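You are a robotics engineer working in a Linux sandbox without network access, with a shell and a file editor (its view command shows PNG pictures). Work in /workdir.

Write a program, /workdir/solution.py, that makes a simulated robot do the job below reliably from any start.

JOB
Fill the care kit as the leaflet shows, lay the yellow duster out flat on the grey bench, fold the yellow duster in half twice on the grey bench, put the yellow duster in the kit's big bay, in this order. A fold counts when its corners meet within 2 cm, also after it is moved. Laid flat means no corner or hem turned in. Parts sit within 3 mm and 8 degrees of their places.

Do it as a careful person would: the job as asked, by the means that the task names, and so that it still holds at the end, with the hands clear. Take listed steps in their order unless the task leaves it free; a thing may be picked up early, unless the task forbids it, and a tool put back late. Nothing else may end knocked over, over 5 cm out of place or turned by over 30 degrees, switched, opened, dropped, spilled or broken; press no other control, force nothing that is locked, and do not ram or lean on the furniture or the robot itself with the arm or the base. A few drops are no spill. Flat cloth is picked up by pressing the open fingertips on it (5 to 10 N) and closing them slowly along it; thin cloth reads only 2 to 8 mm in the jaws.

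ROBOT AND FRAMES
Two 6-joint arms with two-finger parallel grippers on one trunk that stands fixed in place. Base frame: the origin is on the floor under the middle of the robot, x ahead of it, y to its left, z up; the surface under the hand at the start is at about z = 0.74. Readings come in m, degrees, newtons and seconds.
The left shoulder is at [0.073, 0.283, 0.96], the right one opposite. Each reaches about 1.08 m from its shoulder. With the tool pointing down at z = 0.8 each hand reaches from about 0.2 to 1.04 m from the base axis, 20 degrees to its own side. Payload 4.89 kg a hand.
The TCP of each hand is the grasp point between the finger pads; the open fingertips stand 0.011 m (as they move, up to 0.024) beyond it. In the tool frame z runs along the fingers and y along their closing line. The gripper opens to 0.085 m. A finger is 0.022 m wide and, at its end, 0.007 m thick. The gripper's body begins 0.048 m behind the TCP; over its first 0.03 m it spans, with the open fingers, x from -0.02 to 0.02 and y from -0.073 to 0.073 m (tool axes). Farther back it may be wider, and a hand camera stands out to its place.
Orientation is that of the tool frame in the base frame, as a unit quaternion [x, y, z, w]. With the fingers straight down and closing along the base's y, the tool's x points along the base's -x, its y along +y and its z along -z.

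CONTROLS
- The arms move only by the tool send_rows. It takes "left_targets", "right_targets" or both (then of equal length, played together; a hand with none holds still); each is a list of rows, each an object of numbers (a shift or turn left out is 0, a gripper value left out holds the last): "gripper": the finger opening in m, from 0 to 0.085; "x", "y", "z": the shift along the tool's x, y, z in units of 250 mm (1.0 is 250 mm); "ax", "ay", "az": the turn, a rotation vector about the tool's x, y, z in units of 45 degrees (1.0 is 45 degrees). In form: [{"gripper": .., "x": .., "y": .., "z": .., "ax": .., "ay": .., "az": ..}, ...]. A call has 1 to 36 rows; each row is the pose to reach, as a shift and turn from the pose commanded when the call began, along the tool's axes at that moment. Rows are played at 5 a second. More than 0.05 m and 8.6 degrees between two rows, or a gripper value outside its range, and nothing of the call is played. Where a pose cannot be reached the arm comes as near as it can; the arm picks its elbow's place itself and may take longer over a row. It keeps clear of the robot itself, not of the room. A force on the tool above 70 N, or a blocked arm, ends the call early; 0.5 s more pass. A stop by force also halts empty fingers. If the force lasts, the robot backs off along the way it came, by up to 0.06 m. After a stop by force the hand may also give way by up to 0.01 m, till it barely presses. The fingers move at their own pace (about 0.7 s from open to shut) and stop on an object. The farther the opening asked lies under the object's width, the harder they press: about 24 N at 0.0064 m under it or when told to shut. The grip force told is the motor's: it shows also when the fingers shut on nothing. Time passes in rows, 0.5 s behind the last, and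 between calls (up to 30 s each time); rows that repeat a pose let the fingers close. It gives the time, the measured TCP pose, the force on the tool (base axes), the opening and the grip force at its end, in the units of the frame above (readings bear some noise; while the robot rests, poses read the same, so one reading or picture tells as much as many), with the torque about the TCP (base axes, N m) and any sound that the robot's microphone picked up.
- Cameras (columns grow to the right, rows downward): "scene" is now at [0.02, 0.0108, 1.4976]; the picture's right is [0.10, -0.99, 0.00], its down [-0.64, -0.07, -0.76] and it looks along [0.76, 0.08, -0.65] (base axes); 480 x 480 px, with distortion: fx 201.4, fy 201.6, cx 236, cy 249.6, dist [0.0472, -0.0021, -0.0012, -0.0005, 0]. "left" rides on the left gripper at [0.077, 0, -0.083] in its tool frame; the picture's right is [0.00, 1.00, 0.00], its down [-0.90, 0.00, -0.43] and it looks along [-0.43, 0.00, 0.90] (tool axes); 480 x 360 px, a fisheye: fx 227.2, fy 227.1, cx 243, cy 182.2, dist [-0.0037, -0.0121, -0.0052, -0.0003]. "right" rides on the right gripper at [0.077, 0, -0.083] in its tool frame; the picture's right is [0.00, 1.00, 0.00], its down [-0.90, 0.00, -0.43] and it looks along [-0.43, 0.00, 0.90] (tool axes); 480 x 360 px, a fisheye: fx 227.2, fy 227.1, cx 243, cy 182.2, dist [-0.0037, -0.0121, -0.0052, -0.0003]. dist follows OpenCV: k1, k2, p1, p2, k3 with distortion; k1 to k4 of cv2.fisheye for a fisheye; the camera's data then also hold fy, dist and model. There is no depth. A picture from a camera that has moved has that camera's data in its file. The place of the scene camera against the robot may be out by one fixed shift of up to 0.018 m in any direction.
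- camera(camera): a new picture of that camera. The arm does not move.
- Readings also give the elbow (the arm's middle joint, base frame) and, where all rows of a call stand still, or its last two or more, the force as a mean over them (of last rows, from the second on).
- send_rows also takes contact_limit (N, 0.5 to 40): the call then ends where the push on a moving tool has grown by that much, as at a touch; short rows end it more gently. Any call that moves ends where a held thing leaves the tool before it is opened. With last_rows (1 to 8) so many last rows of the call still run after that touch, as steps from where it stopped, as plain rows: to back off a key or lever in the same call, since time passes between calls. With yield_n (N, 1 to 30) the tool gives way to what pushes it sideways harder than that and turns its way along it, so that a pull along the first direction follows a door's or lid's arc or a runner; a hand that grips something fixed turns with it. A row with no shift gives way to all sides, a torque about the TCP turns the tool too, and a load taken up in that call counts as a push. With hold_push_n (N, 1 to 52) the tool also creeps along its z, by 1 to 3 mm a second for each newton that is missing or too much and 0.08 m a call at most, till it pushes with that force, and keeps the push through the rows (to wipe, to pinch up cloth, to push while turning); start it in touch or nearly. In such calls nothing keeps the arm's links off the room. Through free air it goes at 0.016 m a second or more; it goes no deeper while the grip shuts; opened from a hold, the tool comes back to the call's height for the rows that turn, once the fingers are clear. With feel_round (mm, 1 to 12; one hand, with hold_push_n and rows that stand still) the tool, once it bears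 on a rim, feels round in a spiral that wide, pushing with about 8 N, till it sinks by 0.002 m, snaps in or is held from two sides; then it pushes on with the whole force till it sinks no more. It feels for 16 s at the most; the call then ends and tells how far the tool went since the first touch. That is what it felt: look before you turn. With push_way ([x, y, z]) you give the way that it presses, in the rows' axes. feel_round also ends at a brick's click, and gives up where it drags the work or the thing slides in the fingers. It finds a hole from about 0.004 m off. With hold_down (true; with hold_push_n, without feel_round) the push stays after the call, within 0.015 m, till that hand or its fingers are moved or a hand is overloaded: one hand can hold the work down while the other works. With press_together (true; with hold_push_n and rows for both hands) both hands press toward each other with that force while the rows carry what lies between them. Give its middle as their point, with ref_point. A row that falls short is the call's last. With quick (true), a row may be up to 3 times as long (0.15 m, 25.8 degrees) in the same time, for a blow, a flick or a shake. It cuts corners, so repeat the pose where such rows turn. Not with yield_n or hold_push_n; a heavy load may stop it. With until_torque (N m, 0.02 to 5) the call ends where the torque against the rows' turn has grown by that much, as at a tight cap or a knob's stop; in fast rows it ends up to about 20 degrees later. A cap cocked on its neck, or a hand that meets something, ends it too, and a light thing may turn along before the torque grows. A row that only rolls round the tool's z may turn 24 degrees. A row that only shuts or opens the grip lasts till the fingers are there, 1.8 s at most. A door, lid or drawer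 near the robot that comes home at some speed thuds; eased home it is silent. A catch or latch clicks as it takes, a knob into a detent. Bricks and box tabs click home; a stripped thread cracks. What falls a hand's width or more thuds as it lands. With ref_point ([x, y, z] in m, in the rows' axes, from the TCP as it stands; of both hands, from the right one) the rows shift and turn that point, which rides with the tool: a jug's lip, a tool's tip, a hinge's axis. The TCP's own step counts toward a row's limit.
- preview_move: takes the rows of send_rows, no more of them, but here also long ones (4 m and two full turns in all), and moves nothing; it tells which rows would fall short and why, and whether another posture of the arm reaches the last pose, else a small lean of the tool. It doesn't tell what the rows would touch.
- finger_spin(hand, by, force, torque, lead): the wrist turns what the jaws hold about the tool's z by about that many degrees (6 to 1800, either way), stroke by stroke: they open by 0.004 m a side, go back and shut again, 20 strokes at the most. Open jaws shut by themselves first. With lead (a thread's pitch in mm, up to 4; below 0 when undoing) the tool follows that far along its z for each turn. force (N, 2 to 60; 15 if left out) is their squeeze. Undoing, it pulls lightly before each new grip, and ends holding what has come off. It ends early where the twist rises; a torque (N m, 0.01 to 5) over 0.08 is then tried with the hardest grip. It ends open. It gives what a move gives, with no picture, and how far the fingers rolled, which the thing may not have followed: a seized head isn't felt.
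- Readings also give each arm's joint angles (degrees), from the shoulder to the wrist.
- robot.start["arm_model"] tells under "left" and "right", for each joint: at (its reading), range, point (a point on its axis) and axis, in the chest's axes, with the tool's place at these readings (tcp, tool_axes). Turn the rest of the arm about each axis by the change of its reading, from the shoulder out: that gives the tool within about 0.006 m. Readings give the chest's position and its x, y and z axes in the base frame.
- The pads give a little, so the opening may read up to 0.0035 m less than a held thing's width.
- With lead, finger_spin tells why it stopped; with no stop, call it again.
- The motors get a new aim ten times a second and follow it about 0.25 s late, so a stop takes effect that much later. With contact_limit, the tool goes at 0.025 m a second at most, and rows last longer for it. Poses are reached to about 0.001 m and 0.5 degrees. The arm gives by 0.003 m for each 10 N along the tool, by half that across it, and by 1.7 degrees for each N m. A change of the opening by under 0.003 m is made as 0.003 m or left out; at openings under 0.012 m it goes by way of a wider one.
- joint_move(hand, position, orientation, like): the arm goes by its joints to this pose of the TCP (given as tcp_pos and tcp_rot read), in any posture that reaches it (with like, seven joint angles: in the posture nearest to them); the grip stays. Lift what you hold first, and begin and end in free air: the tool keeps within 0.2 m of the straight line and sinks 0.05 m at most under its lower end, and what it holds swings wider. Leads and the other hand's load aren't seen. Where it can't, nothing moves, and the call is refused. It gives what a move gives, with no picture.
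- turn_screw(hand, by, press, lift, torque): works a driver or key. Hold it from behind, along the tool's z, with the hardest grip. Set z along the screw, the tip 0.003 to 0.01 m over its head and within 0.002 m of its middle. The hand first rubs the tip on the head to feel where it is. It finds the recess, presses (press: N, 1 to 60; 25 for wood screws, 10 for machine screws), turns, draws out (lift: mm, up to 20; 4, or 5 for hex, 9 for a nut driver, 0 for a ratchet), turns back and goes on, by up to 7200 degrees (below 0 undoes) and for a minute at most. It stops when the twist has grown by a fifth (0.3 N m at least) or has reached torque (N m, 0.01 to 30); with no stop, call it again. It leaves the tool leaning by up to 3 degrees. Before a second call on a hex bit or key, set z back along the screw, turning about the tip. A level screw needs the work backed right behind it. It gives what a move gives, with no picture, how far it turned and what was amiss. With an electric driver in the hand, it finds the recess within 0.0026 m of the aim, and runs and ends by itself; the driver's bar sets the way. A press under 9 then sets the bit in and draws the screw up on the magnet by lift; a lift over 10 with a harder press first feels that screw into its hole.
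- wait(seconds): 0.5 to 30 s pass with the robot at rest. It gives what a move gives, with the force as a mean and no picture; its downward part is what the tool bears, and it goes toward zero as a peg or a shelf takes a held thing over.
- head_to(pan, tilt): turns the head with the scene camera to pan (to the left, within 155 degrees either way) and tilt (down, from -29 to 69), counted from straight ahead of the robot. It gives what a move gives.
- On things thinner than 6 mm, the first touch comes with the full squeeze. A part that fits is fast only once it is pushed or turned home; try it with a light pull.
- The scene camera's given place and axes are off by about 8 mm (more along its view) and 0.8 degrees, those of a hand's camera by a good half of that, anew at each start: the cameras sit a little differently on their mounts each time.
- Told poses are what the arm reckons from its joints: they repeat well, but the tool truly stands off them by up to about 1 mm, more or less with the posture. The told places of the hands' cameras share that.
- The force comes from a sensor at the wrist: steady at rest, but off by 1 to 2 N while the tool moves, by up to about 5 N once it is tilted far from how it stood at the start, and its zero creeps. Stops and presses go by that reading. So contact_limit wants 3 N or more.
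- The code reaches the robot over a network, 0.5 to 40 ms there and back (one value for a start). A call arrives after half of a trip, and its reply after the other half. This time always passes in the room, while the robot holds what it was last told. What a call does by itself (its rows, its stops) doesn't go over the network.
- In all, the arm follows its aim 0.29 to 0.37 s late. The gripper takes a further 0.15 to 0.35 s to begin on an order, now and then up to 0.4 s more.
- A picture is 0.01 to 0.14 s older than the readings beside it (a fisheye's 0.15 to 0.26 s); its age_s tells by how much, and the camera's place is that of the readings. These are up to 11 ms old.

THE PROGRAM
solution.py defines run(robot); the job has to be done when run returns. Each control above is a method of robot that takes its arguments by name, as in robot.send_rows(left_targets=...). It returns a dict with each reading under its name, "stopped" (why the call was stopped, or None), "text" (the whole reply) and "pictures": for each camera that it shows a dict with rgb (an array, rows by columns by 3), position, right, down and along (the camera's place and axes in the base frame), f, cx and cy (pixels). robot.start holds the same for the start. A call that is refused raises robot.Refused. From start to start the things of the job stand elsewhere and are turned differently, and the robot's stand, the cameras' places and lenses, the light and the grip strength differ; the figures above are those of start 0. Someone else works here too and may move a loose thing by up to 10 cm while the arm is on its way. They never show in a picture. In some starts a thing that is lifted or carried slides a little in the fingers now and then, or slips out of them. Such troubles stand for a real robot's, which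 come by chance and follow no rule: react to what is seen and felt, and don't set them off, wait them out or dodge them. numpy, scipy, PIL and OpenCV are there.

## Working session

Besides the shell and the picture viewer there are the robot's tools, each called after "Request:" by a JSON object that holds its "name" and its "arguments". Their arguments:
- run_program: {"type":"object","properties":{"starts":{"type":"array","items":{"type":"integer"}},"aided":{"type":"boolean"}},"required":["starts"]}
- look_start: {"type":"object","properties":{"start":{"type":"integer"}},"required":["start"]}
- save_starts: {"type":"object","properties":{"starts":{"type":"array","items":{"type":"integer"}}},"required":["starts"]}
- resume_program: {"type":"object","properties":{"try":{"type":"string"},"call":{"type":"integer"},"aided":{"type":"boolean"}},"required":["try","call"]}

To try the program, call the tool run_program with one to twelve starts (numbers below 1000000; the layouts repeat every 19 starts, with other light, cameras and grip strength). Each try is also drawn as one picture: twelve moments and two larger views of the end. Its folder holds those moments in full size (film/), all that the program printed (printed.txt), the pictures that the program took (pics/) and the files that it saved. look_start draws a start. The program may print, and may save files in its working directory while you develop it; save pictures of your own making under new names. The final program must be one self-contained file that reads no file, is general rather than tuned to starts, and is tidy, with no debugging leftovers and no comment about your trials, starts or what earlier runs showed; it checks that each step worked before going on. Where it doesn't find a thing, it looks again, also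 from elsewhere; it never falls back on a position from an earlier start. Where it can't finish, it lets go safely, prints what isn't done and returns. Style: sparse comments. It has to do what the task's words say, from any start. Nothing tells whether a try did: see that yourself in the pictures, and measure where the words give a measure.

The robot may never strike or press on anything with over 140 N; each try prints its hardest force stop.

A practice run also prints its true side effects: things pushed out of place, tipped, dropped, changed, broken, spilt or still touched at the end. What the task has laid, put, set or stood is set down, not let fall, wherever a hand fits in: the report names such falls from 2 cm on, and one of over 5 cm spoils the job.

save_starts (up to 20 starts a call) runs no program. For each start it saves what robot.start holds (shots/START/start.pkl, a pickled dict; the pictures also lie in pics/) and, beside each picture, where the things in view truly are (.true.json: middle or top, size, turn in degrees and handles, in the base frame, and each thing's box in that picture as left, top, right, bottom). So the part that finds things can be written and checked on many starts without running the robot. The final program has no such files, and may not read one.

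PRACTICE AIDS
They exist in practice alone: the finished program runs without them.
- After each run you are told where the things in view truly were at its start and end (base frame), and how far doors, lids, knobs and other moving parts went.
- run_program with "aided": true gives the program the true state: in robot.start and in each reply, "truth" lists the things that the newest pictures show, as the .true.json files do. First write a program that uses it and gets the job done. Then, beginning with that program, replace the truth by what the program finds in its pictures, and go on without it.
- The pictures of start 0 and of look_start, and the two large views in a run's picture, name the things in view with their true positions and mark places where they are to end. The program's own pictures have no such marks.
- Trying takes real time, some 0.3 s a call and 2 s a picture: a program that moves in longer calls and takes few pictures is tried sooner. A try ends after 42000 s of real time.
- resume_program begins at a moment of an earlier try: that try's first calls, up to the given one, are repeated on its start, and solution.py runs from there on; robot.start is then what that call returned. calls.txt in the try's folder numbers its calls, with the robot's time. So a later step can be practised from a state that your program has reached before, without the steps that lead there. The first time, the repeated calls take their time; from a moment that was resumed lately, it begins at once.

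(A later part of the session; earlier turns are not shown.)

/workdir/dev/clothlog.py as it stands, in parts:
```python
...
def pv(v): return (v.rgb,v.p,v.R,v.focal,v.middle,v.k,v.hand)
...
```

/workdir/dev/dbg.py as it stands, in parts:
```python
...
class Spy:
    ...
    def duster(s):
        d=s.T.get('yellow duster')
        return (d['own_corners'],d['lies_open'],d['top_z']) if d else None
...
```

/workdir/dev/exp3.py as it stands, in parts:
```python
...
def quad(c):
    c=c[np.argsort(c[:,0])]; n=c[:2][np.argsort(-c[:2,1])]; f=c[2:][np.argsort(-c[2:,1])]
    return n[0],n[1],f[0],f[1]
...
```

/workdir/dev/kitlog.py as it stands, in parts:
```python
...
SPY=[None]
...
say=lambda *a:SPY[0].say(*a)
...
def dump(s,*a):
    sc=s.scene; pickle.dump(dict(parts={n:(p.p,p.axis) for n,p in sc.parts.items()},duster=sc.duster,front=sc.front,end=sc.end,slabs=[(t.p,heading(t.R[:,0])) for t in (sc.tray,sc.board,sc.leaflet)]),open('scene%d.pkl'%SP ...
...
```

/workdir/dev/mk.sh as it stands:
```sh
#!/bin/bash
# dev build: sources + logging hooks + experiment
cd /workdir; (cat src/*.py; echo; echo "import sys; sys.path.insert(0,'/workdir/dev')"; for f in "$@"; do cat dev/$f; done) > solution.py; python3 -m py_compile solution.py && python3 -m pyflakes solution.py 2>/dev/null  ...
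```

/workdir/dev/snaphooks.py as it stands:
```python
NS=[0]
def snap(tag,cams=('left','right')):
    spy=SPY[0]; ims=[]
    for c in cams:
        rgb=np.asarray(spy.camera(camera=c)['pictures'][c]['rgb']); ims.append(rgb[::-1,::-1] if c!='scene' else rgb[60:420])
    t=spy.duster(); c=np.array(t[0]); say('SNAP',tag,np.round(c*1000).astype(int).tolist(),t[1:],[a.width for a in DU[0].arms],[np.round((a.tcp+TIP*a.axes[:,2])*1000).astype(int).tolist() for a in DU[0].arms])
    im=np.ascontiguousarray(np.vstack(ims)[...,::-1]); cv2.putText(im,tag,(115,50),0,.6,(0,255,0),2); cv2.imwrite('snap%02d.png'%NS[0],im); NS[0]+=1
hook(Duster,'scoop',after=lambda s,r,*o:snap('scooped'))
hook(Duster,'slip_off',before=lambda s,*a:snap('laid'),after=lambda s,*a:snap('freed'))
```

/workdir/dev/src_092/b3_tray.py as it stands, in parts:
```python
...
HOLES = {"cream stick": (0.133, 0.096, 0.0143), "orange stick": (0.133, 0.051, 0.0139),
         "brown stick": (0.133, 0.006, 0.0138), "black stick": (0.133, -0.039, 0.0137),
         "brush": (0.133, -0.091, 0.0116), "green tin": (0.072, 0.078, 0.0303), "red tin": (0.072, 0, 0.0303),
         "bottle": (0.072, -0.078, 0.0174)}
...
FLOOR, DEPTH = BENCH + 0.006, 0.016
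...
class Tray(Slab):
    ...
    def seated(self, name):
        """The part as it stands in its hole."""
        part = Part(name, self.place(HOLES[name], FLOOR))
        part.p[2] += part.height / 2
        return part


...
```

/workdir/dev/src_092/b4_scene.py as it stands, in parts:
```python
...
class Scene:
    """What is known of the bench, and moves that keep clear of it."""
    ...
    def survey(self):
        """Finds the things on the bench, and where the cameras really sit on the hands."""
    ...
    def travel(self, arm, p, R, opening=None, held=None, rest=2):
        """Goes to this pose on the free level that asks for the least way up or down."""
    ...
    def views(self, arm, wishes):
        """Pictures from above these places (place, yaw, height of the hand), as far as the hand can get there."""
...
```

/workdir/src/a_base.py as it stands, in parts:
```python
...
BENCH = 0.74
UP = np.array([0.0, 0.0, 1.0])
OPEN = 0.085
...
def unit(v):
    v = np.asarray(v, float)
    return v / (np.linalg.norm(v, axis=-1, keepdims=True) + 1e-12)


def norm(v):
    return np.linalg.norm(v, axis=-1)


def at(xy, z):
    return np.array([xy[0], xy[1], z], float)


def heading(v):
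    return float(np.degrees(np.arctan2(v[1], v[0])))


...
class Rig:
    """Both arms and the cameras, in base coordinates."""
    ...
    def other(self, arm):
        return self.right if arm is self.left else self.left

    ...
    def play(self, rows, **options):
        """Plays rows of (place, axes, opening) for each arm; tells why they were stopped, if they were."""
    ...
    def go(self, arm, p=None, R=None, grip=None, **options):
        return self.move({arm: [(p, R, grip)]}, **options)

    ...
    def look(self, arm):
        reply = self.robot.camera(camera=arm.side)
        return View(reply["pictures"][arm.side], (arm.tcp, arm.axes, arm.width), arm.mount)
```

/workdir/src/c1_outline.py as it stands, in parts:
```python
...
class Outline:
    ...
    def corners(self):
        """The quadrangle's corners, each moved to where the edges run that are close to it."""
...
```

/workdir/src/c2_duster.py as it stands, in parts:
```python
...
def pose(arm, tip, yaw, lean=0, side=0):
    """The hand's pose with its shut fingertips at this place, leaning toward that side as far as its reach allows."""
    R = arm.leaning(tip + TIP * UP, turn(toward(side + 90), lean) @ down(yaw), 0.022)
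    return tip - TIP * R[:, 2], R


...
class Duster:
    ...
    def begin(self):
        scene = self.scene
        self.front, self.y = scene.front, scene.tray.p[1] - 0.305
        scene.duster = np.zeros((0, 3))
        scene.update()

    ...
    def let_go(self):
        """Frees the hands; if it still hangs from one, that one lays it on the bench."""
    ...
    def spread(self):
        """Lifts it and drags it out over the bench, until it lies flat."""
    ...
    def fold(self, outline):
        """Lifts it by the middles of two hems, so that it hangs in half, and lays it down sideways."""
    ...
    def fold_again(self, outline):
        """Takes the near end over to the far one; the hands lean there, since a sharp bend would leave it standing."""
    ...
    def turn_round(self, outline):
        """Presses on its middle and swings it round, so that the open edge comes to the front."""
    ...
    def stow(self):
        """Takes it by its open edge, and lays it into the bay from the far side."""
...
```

```bash
cd /workdir; diff dev/src_085/c2_duster.py src/c2_duster.py; diff <(sed -n '/^class Duster/,/^def run/p' runs/087_start200/solution.py | head -420) <(sed -n '/^class Duster/,$p' src/c2_duster.py) | head -60; sed -n '/^class Rig/,$p' src/a_base.py
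```

```text
55c55
<         return Outline(views, grid, self.bare(grid), z)
---
>         return Outline(views, grid, self.bare(grid), z, self.scene.tray)
234a235
>         """It hangs, trails over the bench, and comes down with the held hem pointing ahead, so that this lies out."""
236,238c237,240
<         steps = ([(0.06, 1.11), (-0.025, 1.11), (-0.025, 0.855), (0.1, 0.8), (0.28, 0.772), (0.27, 0.745)] if away else
<                  [(0.3, 1.075), (0.355, 1.035), (0.3, 0.985), (0.11, 0.8), (0.075, 0.772), (0.085, 0.745)])
<         return [self.abreast([self.front + x, y], z, apart, 90, yaws) for x, z in steps]
---
>         steps, end, lean = (([(0.06, 1.11), (-0.025, 1.11), (-0.025, 0.855), (0.1, 0.8)], 0.273, -40) if away else
>                             ([(0.3, 1.075), (0.355, 1.028), (0.305, 0.985), (0.165, 0.845)], 0.084, 40))
>         steps += [(end + 0.007 * np.sign(lean), 0.765, lean), (end, 0.749, lean), (end, 0.745)]
>         return [self.abreast([self.front + x, y], z, apart, 90, yaws, *rest) for x, z, *rest in steps]
262c264
<         apart = max(norm(self.arms[0].p - self.arms[1].p) - 0.018, apart - 0.003)
---
>         apart = max(norm(self.arms[0].p - self.arms[1].p) - 0.008, apart + 0.002)
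268,269c270,271
<         self.follow(route[2:-1], 0.13, 1)
<         self.follow(route[-1:], 0.05)
---
>         self.follow(route[2:-2], 0.13, 1)
>         self.follow(route[-2:], 0.05)
276c278
<         steps += [(0.022 + 0.015 * s, 0.006 * s, PINCH) for s in np.linspace(0, 1.2, 7).clip(0, 1)]
---
>         steps += [(0.022 + 0.015 * s, 0.0035 * s, PINCH) for s in np.linspace(0, 1.2, 7).clip(0, 1)]
362c364
<         hem = np.median(np.where(view.sample(view.yellow(), points) > 0.5, aside, aside.min()).max(1))
---
>         hem = np.median(np.where(view.sample(view.cloth(), points) > 0.5, aside, aside.min()).max(1))
371c373,374
<         _, _, c, d = Outline([self.rig.look(arm) for arm in self.arms], grid, self.bare(grid), BENCH + 0.003).corners()
---
>         views = [self.rig.look(arm) for arm in self.arms]
>         _, _, c, d = Outline(views, grid, self.bare(grid), BENCH + 0.003, self.scene.tray).corners()
39c39
<         return Outline(views, grid, self.bare(grid), z)
---
>         return Outline(views, grid, self.bare(grid), z, self.scene.tray)
218a219
>         """It hangs, trails over the bench, and comes down with the held hem pointing ahead, so that this lies out."""
220,222c221,224
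<         steps = ([(0.06, 1.11), (-0.025, 1.11), (-0.025, 0.855), (0.1, 0.8), (0.28, 0.772), (0.27, 0.745)] if away else
<                  [(0.3, 1.075), (0.355, 1.035), (0.3, 0.985), (0.11, 0.8), (0.075, 0.772), (0.085, 0.745)])
<         return [self.abreast([self.front + x, y], z, apart, 90, yaws) for x, z in steps]
---
>         steps, end, lean = (([(0.06, 1.11), (-0.025, 1.11), (-0.025, 0.855), (0.1, 0.8)], 0.273, -40) if away else
>                             ([(0.3, 1.075), (0.355, 1.028), (0.305, 0.985), (0.165, 0.845)], 0.084, 40))
>         steps += [(end + 0.007 * np.sign(lean), 0.765, lean), (end, 0.749, lean), (end, 0.745)]
>         return [self.abreast([self.front + x, y], z, apart, 90, yaws, *rest) for x, z, *rest in steps]
246c248
<         apart = max(norm(self.arms[0].p - self.arms[1].p) - 0.018, apart - 0.003)
---
>         apart = max(norm(self.arms[0].p - self.arms[1].p) - 0.008, apart + 0.002)
252,253c254,255
<         self.follow(route[2:-1], 0.13, 1)
<         self.follow(route[-1:], 0.05)
---
>         self.follow(route[2:-2], 0.13, 1)
>         self.follow(route[-2:], 0.05)
260c262
<         steps += [(0.022 + 0.015 * s, 0.006 * s, PINCH) for s in np.linspace(0, 1.2, 7).clip(0, 1)]
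---
>         steps += [(0.022 + 0.015 * s, 0.0035 * s, PINCH) for s in np.linspace(0, 1.2, 7).clip(0, 1)]
346c348
<         hem = np.median(np.where(view.sample(view.yellow(), points) > 0.5, aside, aside.min()).max(1))
---
>         hem = np.median(np.where(view.sample(view.cloth(), points) > 0.5, aside, aside.min()).max(1))
355c357,358
<         _, _, c, d = Outline([self.rig.look(arm) for arm in self.arms], grid, self.bare(grid), BENCH + 0.003).corners()
---
>         views = [self.rig.look(arm) for arm in self.arms]
>         _, _, c, d = Outline(views, grid, self.bare(grid), BENCH + 0.003, self.scene.tray).corners()
410,414d412
< 
< 
< # ---------------------------------------------------------------- the job
< 
< def run(robot):
class Rig:
    """Both arms and the cameras, in base coordinates."""

    def __init__(self, robot):
        self.robot = robot
        self.left, self.right = Arm("left", robot.start), Arm("right", robot.start)
        self.arms = self.left, self.right

    def other(self, arm):
        return self.right if arm is self.left else self.left

    def gap(self, poses):
        """The room between the arms at these poses; an arm left out stays where it is."""
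        (a, ra), (b, rb) = (arm.balls(*poses.get(arm, (arm.p, arm.R))[:2]) for arm in self.arms)
        return (norm(a[:, None] - b) - ra[:, None] - rb).min()

    def allows(self, arm, p, R, spare=0.008):
        """Whether the arm can take this pose while the other one is parked."""
        other = self.other(arm)
        return arm.reaches(p, R, spare) and self.gap({arm: (p, R), other: other.parked}) > 0.08

    def play(self, rows, **options):
        """Plays rows of (place, axes, opening) for each arm; tells why they were stopped, if they were."""
        count = len(next(iter(rows.values())))
        for first in range(0, count, 36):
            part = {arm: r[first:first + 36] for arm, r in rows.items()}
            targets = {arm.side + "_targets": [arm.row(*row) for row in r] for arm, r in part.items()}
            reply = self.robot.send_rows(**targets, **options)
            stopped = reply["stopped"]
            for arm in self.arms:
                arm.read(reply)
            for arm, r in part.items():
                arm.p, arm.R, arm.grip = r[-1]
                astray = norm(arm.tcp - arm.p) > 0.012 or norm(rotvec(arm.R.T @ arm.axes)) > 0.08
                rested = len(r) > 2 and norm(r[-1][0] - r[-3][0]) < 1e-6 and norm(arm.force) < 4
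                if stopped or astray or rested or "hold_push_n" in options:
                    arm.p, arm.R = arm.tcp, arm.axes
                if astray and not options:
                    stopped = stopped or "the %s hand fell short" % arm.side
            if stopped:
                return stopped
        return None

    def move(self, routes, speed=0.2, rest=0, **options):
        """Leads each arm through its waypoints (place, axes, opening); what is left out stays as it is."""
        last = {arm: (arm.p, arm.R, arm.grip) for arm in routes}
        rows = {arm: [] for arm in routes}
        for k in range(max(map(len, routes.values()))):
            goal = {}
            for arm, route in routes.items():
                given = (*route[k], None, None)[:3] if k < len(route) else (None,) * 3
                goal[arm] = tuple(old if new is None else new for old, new in zip(last[arm], given))
            ways = {arm: arm.between(last[arm], goal[arm]) for arm in routes}
            steps = max(max(5 * norm(goal[arm][0] - last[arm][0]) / speed, ways[arm][0] / 8) for arm in routes)
            steps = max(1, int(np.ceil(steps - 1e-6)))
            for arm in routes:
                rows[arm] += [(*ways[arm][1](s), goal[arm][2]) for s in np.arange(1, steps + 1) / steps]
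            last = goal
        stopped = self.play({arm: r + r[-1:] * rest for arm, r in rows.items()}, **options)
        if stopped and not options:
            raise Trouble(stopped)
        return stopped

    def go(self, arm, p=None, R=None, grip=None, **options):
        return self.move({arm: [(p, R, grip)]}, **options)

    def settle(self, *arms):
        """Rests, then takes the measured poses as the commanded ones."""
        reply = self.robot.wait(seconds=0.5)
        for arm in self.arms:
            arm.read(reply)
        for arm in arms:
            arm.p, arm.R = arm.tcp, arm.axes

    def look(self, arm):
        reply = self.robot.camera(camera=arm.side)
        return View(reply["pictures"][arm.side], (arm.tcp, arm.axes, arm.width), arm.mount)
```

```bash
cd /workdir; sed -n '1,74p;96,200p' src/b4_scene.py
```

```text
# ---------------------------------------------------------------- the scene

class Scene:
    """What is known of the bench, and moves that keep clear of it."""

    def __init__(self, rig):
        self.rig, self.parts = rig, {}
        self.duster = np.zeros((0, 3))
        self.tray = self.board = self.leaflet = None

    def survey(self):
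        """Finds the things on the bench, and where the cameras really sit on the hands."""
        for x, y, demand in (0.56, 0.3, 0.62), (0.68, 0.34, 0.55), (0.5, 0.36, 0.48), (0.62, 0.2, 0.4):
            high = {arm: at([x, arm.sign * y], 1.07) for arm in self.rig.arms}
            self.rig.move({arm: [(at(arm.p, max(arm.p[2], 1.06)),), (p, arm.leaning(p, down()), OPEN)]
                           for arm, p in high.items()}, rest=2)
            try:
                return self.find_things(*map(self.rig.look, self.rig.arms), demand)
            except Trouble as trouble:
                print("survey:", trouble)
        raise Lost("the things on the bench could not be made out")

    def calibrate(self, arm, slab, views, demand):
        """Fits the slab and the camera's mount together, from several guesses of how far forward the camera sits."""
        p, R, fits = slab.p, slab.R, []
        for forward in 0, -0.014, 0.014:
            slab.p, slab.R, mount = p, R, np.array([0, 0, forward, 0, 0, 0.0])
            for view in views:
                view.remount(mount)
            fit([slab], views, reaches=np.geomspace(0.01, 0.001, 10), mount=mount)
            fits.append((slab.sharp, slab.p, slab.R, mount))
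        slab.sharp, slab.p, slab.R, mount = max(fits, key=lambda result: result[0])
        if slab.sharp < demand:
            raise Trouble("the %s camera's views do not agree" % arm.side)
        arm.mount[:] = mount
        for view in views:
            view.remount(mount)

    def find_things(self, left_view, right_view, demand):
        left, right = self.rig.arms
        views = [left_view, right_view]
        self.tray = Tray.find([left_view], Grid([0.3, -0.2], [1.2, 0.8], 0.004))
        if self.tray is None or self.tray.sharp < 0.45:
            raise Trouble("the tray is not in sight")
        self.front, self.end = bench_edges(views, self.tray)
        behind = Grid([self.front + 0.25, -0.6], [self.front + 0.75, 0.7], 0.004)
        self.leaflet = Leaflet.find(views, behind)
        if self.leaflet is None:
            raise Trouble("the leaflet is not in sight")
        beside = Grid([0.3, -0.8], [1.2, self.tray.p[1] - 0.3], 0.004)
        self.board = Board.find([right_view], beside, allowed=~self.leaflet.screens(beside.xy + [0.025, 0]))
        if self.board is None or self.board.sharp < 0.3:
            raise Trouble("the parts board is not in sight")
        left.parked = at([0.42, min(0.5, self.end - 0.2)], 1.02), down()
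        self.update()

        holes = self.tray.place((0.06, 0), BENCH)
        of_tray = self.views(left, [(holes - [0.06, 0, 0], 0, 0.27), (holes, 75, 0.14), (holes, -75, 0.14),
                                    (holes + [0.03, 0, 0], 0, 0.14)])
        self.calibrate(left, self.tray, [left_view, *of_tray], demand + 0.08)
        self.park(left)
        of_parts = self.views(right, [(self.board.p + [x, y, 0], yaw, height) for x, y, yaw, height in (
            (-0.06, 0, 0, 0.26), (0, -0.03, 80, 0.21), (0, 0.03, -80, 0.21), (0.1, -0.02, 0, 0.22))])
        self.calibrate(right, self.board, [right_view, *of_parts], demand)
        around = Grid([self.front - 0.03, self.board.p[1] - 0.3], self.board.p + 0.33, 0.003)
        found = sum((search(name, of_parts, around) for name in HOLES), [])
        for part in sorted(found, key=lambda part: -part.mark):
            if part.mark > SURE and part.name not in self.parts and all(
                    norm(part.p - other.p) > 0.02 for other in self.parts.values()):
                self.parts[part.name] = part
        for part in self.parts.values():
            self.seat(part)
        self.cloud = np.vstack([self.duster, self.leaflet.skin(), *skins])

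    def others(self, name):
        return [part for part in self.parts.values() if part.name != name]

    def level(self, points):
        """The height of what carries things at these places."""
        z = np.where(np.asarray(points)[..., 0] < self.front - 0.01, 0, BENCH)
        z = np.where(self.board.solid(points), Board.top, z)
        z = np.where(self.tray.outside(points) == 0, FLOOR, z)
        return np.where(self.tray.solid(points), Tray.top, z)

    def admits(self, part):
        """Whether a part can really be there: not sunk into anything, and not a picture on the leaflet."""
        core = part.p + 0.7 * (part.rims() - part.p)
        levels = np.where(self.tray.hollow(core), FLOOR, self.level(core))
        return (core[:, 2] > levels - 0.002).all() and not self.leaflet.screens(part.p)

    def seat(self, part):
        """Holds a part that rests on one level to that level in further fits."""
        rims = part.rims()
        levels = self.level(rims)
        sink = rims[:, 2].min() - levels.max()
        if np.ptp(levels) == 0 and abs(sink) < 0.005 and (abs(part.axis[2]) > 0.99 or abs(part.axis[2]) < 0.1):
            if abs(part.axis[2]) > 0.99:
                part.R = frame(np.sign(part.axis[2]) * UP)
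                part.allow(0.02, 0.0003, 0.002)
            part.p[2] -= part.rims()[:, 2].min() - levels.max()

    def walls(self, centres, radii):
        """How far these balls stay from the wall at the bench's left end, its lamp, and the shelf over the back."""
        shelf = norm(np.maximum([self.front + 0.43, 1.28] - centres[:, ::2], 0))
        lamp = norm(np.maximum((centres - [self.front + 0.16, self.end - 0.04, 1.06]) * [1, -1, 1], 0))
        return (np.min([self.end + 0.03 - centres[:, 1], shelf, lamp], 0) - radii).min()

    def headroom(self, p, R, *openings):
        """How far the gripper stays above the bench, the board and the tray."""
        middles, sizes = (np.vstack(v) for v in zip(*map(hand_boxes, openings)))
        points = p + (middles[:, None] + sizes[:, None] * CORNERS).reshape(-1, 3) @ R.T
        return (points[:, 2] - self.level(points)).min()

    def room(self, arm, p, R, opening, held=None):
        """The least distance from the arm, and from what it holds, to the things around; and to what is below."""
        middles, sizes = hand_boxes(opening)
        near = self.cloud[norm(self.cloud - p + 0.08 * R[:, 2]) < 0.23]
        gaps = [0.1, norm(np.maximum(abs(((near - p) @ R)[:, None] - middles) - sizes, 0)).min(initial=1)]
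        centres, radii = arm.balls(p, R)
        gaps.append(self.walls(centres, radii))
        centres, radii = centres[18:54], radii[18:54]
        gaps.append((norm(self.cloud[self.cloud[:, 2] > 0.85][::3, None] - centres) - radii).min(initial=1))
        below = [self.headroom(p, R, opening), (centres[:, 2] - radii).min() - Tray.top]
        if held:
            gaps.append(held.distance(near).min(initial=1))
            below.append((held.rims()[:, 2] - self.level(held.rims())).min())
        return min(gaps), min(below)

    def travel(self, arm, p, R, opening=None, held=None, rest=2):
        """Goes to this pose on the free level that asks for the least way up or down."""
        wide = max(arm.grip, opening or 0) if held is None else 2 * held.radius
        far = norm((p - arm.p)[:2]) > 0.1
        levels = max(arm.p[2], p[2]) + 0.012 * np.arange(-20, 25)
        for z in sorted(levels[levels > BENCH], key=lambda z: abs(z - arm.p[2]) + abs(z - p[2]) - 0.1 * z):
            ends = [(at(q, z), arm.leaning(at(q, z), S, 0.012)) for q, S in ((arm.p, arm.R), (p, R))]
            angle, pose = arm.between(*ends)
            poses = [pose(s) for s in np.linspace(0, 1, 2 + int(max(norm(p - arm.p) / 0.02, angle / 10)))]
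            carried = [held and held.moved(q + S @ arm.R.T @ (held.p - arm.p) - held.p, S @ arm.R.T) for q, S in poses]
            rooms = (self.room(arm, *pose, wide, part) for pose, part in zip(poses, carried))
            if all(around > 0.012 and below > (0.075 if far else 0.012) for around, below in rooms):
                break
        else:
            raise Trouble("the %s hand has no free way" % arm.side)
        poses.append((p, R))
        if p is not arm.parked[0] and min(self.rig.gap({arm: pose}) for pose in poses) < 0.12:
            self.park(self.rig.other(arm))
        if min(self.rig.gap({arm: pose}) for pose in poses) < min(0.03, self.rig.gap({}) - 0.005):
            raise Trouble("the arms are in each other's way")
        self.rig.move({arm: [ends[0], (*ends[1], opening), (p, R)]}, speed=0.13 if held else 0.22, rest=rest)

    def park(self, arm):
        """Takes the arm off to its own side."""
        if norm(arm.p - arm.parked[0]) > 0.02:
            top = at(arm.p, max(arm.p[2], 0.92))
            self.rig.go(arm, top, arm.leaning(top, arm.R, 0.012))
            self.travel(arm, *arm.parked, rest=0)

    def views(self, arm, wishes):
        """Pictures from above these places (place, yaw, height of the hand), as far as the hand can get there."""
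        views = []
        for xy, yaw, height in wishes:
            for back in np.arange(0, 0.3, 0.02):
                p = at(xy[:2] - back * unit(xy - arm.base)[:2], BENCH + height)
                R = arm.leaning(p, down(yaw))
                if self.rig.allows(arm, p, R) and R[2, 2] < -0.8 and min(self.room(arm, p, R, OPEN)) > 0.02:
                    self.travel(arm, p, R, OPEN)
                    views.append(self.rig.look(arm))
                    break
        if not views:
            raise Trouble("the %s hand cannot get a view" % arm.side)
        return views

    def nearest(self, xy):
        return min(self.rig.arms, key=lambda arm: norm(arm.base[:2] - xy[:2]))
```

```bash
cd /workdir/dev; sed -n '1,40p' kitlog.py | cut -c1-220; cat > closelog.py <<'EOF'
CL=[]
def tc(tag):
    spy=SPY[0]; t=spy.duster(); c=np.array(t[0]); say('TRUE',tag,np.round(c*1000).astype(int).tolist(),t[1:]); return c
def closeups(d,tag,quad,k,z,arms=None):
    sc=d.scene; corner=quad[k]; ways=unit(quad[[(k+1)%4,k-1]]-corner); inward=unit(ways.sum(0))
    own=d.rig.left if inward[1]<0 else d.rig.right
    for arm in arms or (d.rig.other(own),own):
        try:
            yaw=heading(inward); vs=sc.views(arm,[(corner+s*inward,yaw,.056) for s in (.06,-.03)])
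            CL.append(dict(tag=tag,side=arm.side,views=[pv(v) for v in vs],quad=quad,k=k,z=z,true=tc(tag),tray=(sc.tray.p,heading(sc.tray.R[:,0])))); pickle.dump(CL,open('close.pkl','wb'))
        except Trouble as t: say('CLOSEUP',tag,arm.side,t)
    return own
def pat(d,arm,quad,k,floor,n):
    corner=quad[k]; inward=unit(unit(quad[[(k+1)%4,k-1]]-corner).sum(0)); yaw=heading(inward)
    P=lambda s,h:{arm:pose(arm,at(corner+s*inward,floor+h),yaw)}
    d.scene.travel(arm,*P(.05,.04)[arm],0)
    d.follow([P(.05,.002+.0015*n),P(.016,.002+.0015*n)],.03,1)
    d.rig.play({arm:[(arm.p,arm.R,0)]*8},hold_push_n=6)
    d.rig.play({arm:[(arm.p+j*.008*UP,arm.R,0) for j in range(1,7)]}); d.rig.go(arm,grip=OPEN)
def nearest_k(quad,c): return int(np.argmin(norm(quad[:,:2]-c[:2])))
EOF
cat > exp38.py <<'EOF'
@quiet
def run(robot):
    spy=SPY[0]=Spy(robot); rig=Rig(spy); scene=Scene(rig); scene.survey()
    scene.parts={n:scene.tray.seated(n) for n in HOLES}
    d=Duster(scene); ck=d.check; d.begin(); h=d.holds; last=[None]
    def check(o,*a):
        last[0]=o
        try: ck(o,*a)
        except Trouble as t: say('CHECK FAILS',t)
    def holds(l):
        r=h(l)
        if not r: snap('missed')
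        return r
    d.check=check; d.holds=holds; fo=d.follow
    def follow(route,speed=.15,rest=0):
        fo(route,speed,rest)
        if speed==.04: snap('drawn')
    d.follow=follow
    for rnd in range(2):
        say('ROUND',rnd)
        try:
            o=d.spread(); tc('flat'); o=d.fold(o); q=o.corners()
            for k in ((3,0) if d.loose>0 else (2,1)):
                arm=closeups(d,'strip',q,k,BENCH+.003); c=np.array(spy.duster()[0]); c=c[norm(c[:,:2]-q[k,:2])<.08]
                if len(c) and c[:,2].max()>.7485:
                    pat(d,arm,q,k,BENCH,2); closeups(d,'strip-patted',q,k,BENCH+.003,[arm])
            o=d.look(BENCH+.004); d.turn_round(d.fold_again(o))
            q=d.look(BENCH+.007).corners(); k=1 if d.loose>0 else 0
            closeups(d,'packet',q,k,BENCH+.005)
            d.stow(); q=last[0].corners(); arm=closeups(d,'bay',q,k,FLOOR+.005)
            pat(d,arm,q,k,FLOOR,4); closeups(d,'bay-patted',q,k,FLOOR+.005,[arm]); say('ALL DONE')
        except Trouble as t:
            say('FAILED',t); d.let_go()
EOF
bash mk.sh kitlog.py clothlog.py snaphooks.py closelog.py exp38.py
```

```text
from dbg import *
TN=dict(zip(HOLES,['cream filler stick','orange filler stick','brown filler stick','black filler stick','round wax brush','green wax tin','red wax tin','oil bottle']))
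SPY=[None]
def mm(v): return np.round(np.array(v)*1000,1).tolist()
def err(part):
    t=SPY[0].T.get(TN[part.name])
    return 'no truth' if not t else 'err %s tilt %.0f/%s'%(mm(part.p-t['centre']),np.degrees(np.arccos(np.clip(part.axis[2],-1,1))),t['tilt'])
def hook(cls,name,before=None,after=None):
    f=getattr(cls,name)
    def g(self,*a,**k):
        if before: before(self,*a,**k)
        r=f(self,*a,**k)
        if after: after(self,r,*a,**k)
        return r
    setattr(cls,name,g)
say=lambda *a:SPY[0].say(*a)
def ang(R): return 'yaw %.0f lean %.0f'%(heading(R[:,1])-90,np.degrees(np.arccos(min(1,-R[2,2]))))
hook(Scene,'survey',after=lambda s,r:[say('front',round(s.front,3),'tray',s.tray.p,round(s.tray.sharp,2),'board',round(s.board.sharp,2),'leaflet',s.leaflet.p,round(heading(s.leaflet.R[:,0])),round(s.leaflet.sharp,2),(SPY
hook(Kit,'take',before=lambda s,g:say('TAKE',g.part.name,g.arm.side,g.part.p,ang(g.R),'open',round(g.opening,3),'worth',round(g.worth,3)),after=lambda s,r,g:say('  took w',g.arm.width,'mark %.2f'%g.part.mark,err(g.part))
hook(Kit,'enter',before=lambda s,*a:say('  hold in hand',err(s.carried()),'w',s.held.arm.width))
hook(Kit,'looks_seated',after=lambda s,r:say('  SEATED',r,err(s.scene.tray.seated(s.held.part.name))))
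hook(Kit,'set_down',before=lambda s,spin,place:say('SET',place,ang(spin@s.held.R)))
hook(Kit,'insert',before=lambda s,spin:say('INSERT',ang(spin@s.held.R)),after=lambda s,r,spin:[say('  home',s.is_home(p.name),'mark %.2f'%p.mark,mm(p.p-s.scene.tray.seated(p.name).p),err(p)) for p in list(s.scene.parts.v
hook(Kit,'follow_tray',after=lambda s,r,*a:say('  tray went',mm(r),round(s.scene.tray.sharp,2)))
hook(Kit,'lower',after=lambda s,r,*a:say('  lower',r,'foot',mm(s.carried().rims()[:,2].min()-BENCH),s.held.arm.force))
hook(Kit,'seek',before=lambda s,n,l:say('SEEK',n,l),after=lambda s,r,n,l:say('  found',s.scene.parts[n].p,'%.2f'%s.scene.parts[n].mark,err(s.scene.parts[n])))
hook(Kit,'inspect',after=lambda s,r:say('INSPECT',r,[(round(float(p.mark),2),mm(norm(p.p-s.scene.tray.seated(p.name).p)),round(np.degrees(np.arccos(p.axis[2])))) for p in s.scene.parts.values() if hasattr(p,'mark')]))
hook(Kit,'abandon',before=lambda s:say('ABANDON'))


def dump(s,*a):
    sc=s.scene; pickle.dump(dict(parts={n:(p.p,p.axis) for n,p in sc.parts.items()},duster=sc.duster,front=sc.front,end=sc.end,slabs=[(t.p,heading(t.R[:,0])) for t in (sc.tray,sc.board,sc.leaflet)]),open('scene%d.pkl'%SP
hook(Kit,'choose_stage',after=lambda s,r,p,u,anyhow:anyhow and (say('ANYHOW',bool(r)),dump(s)))
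```

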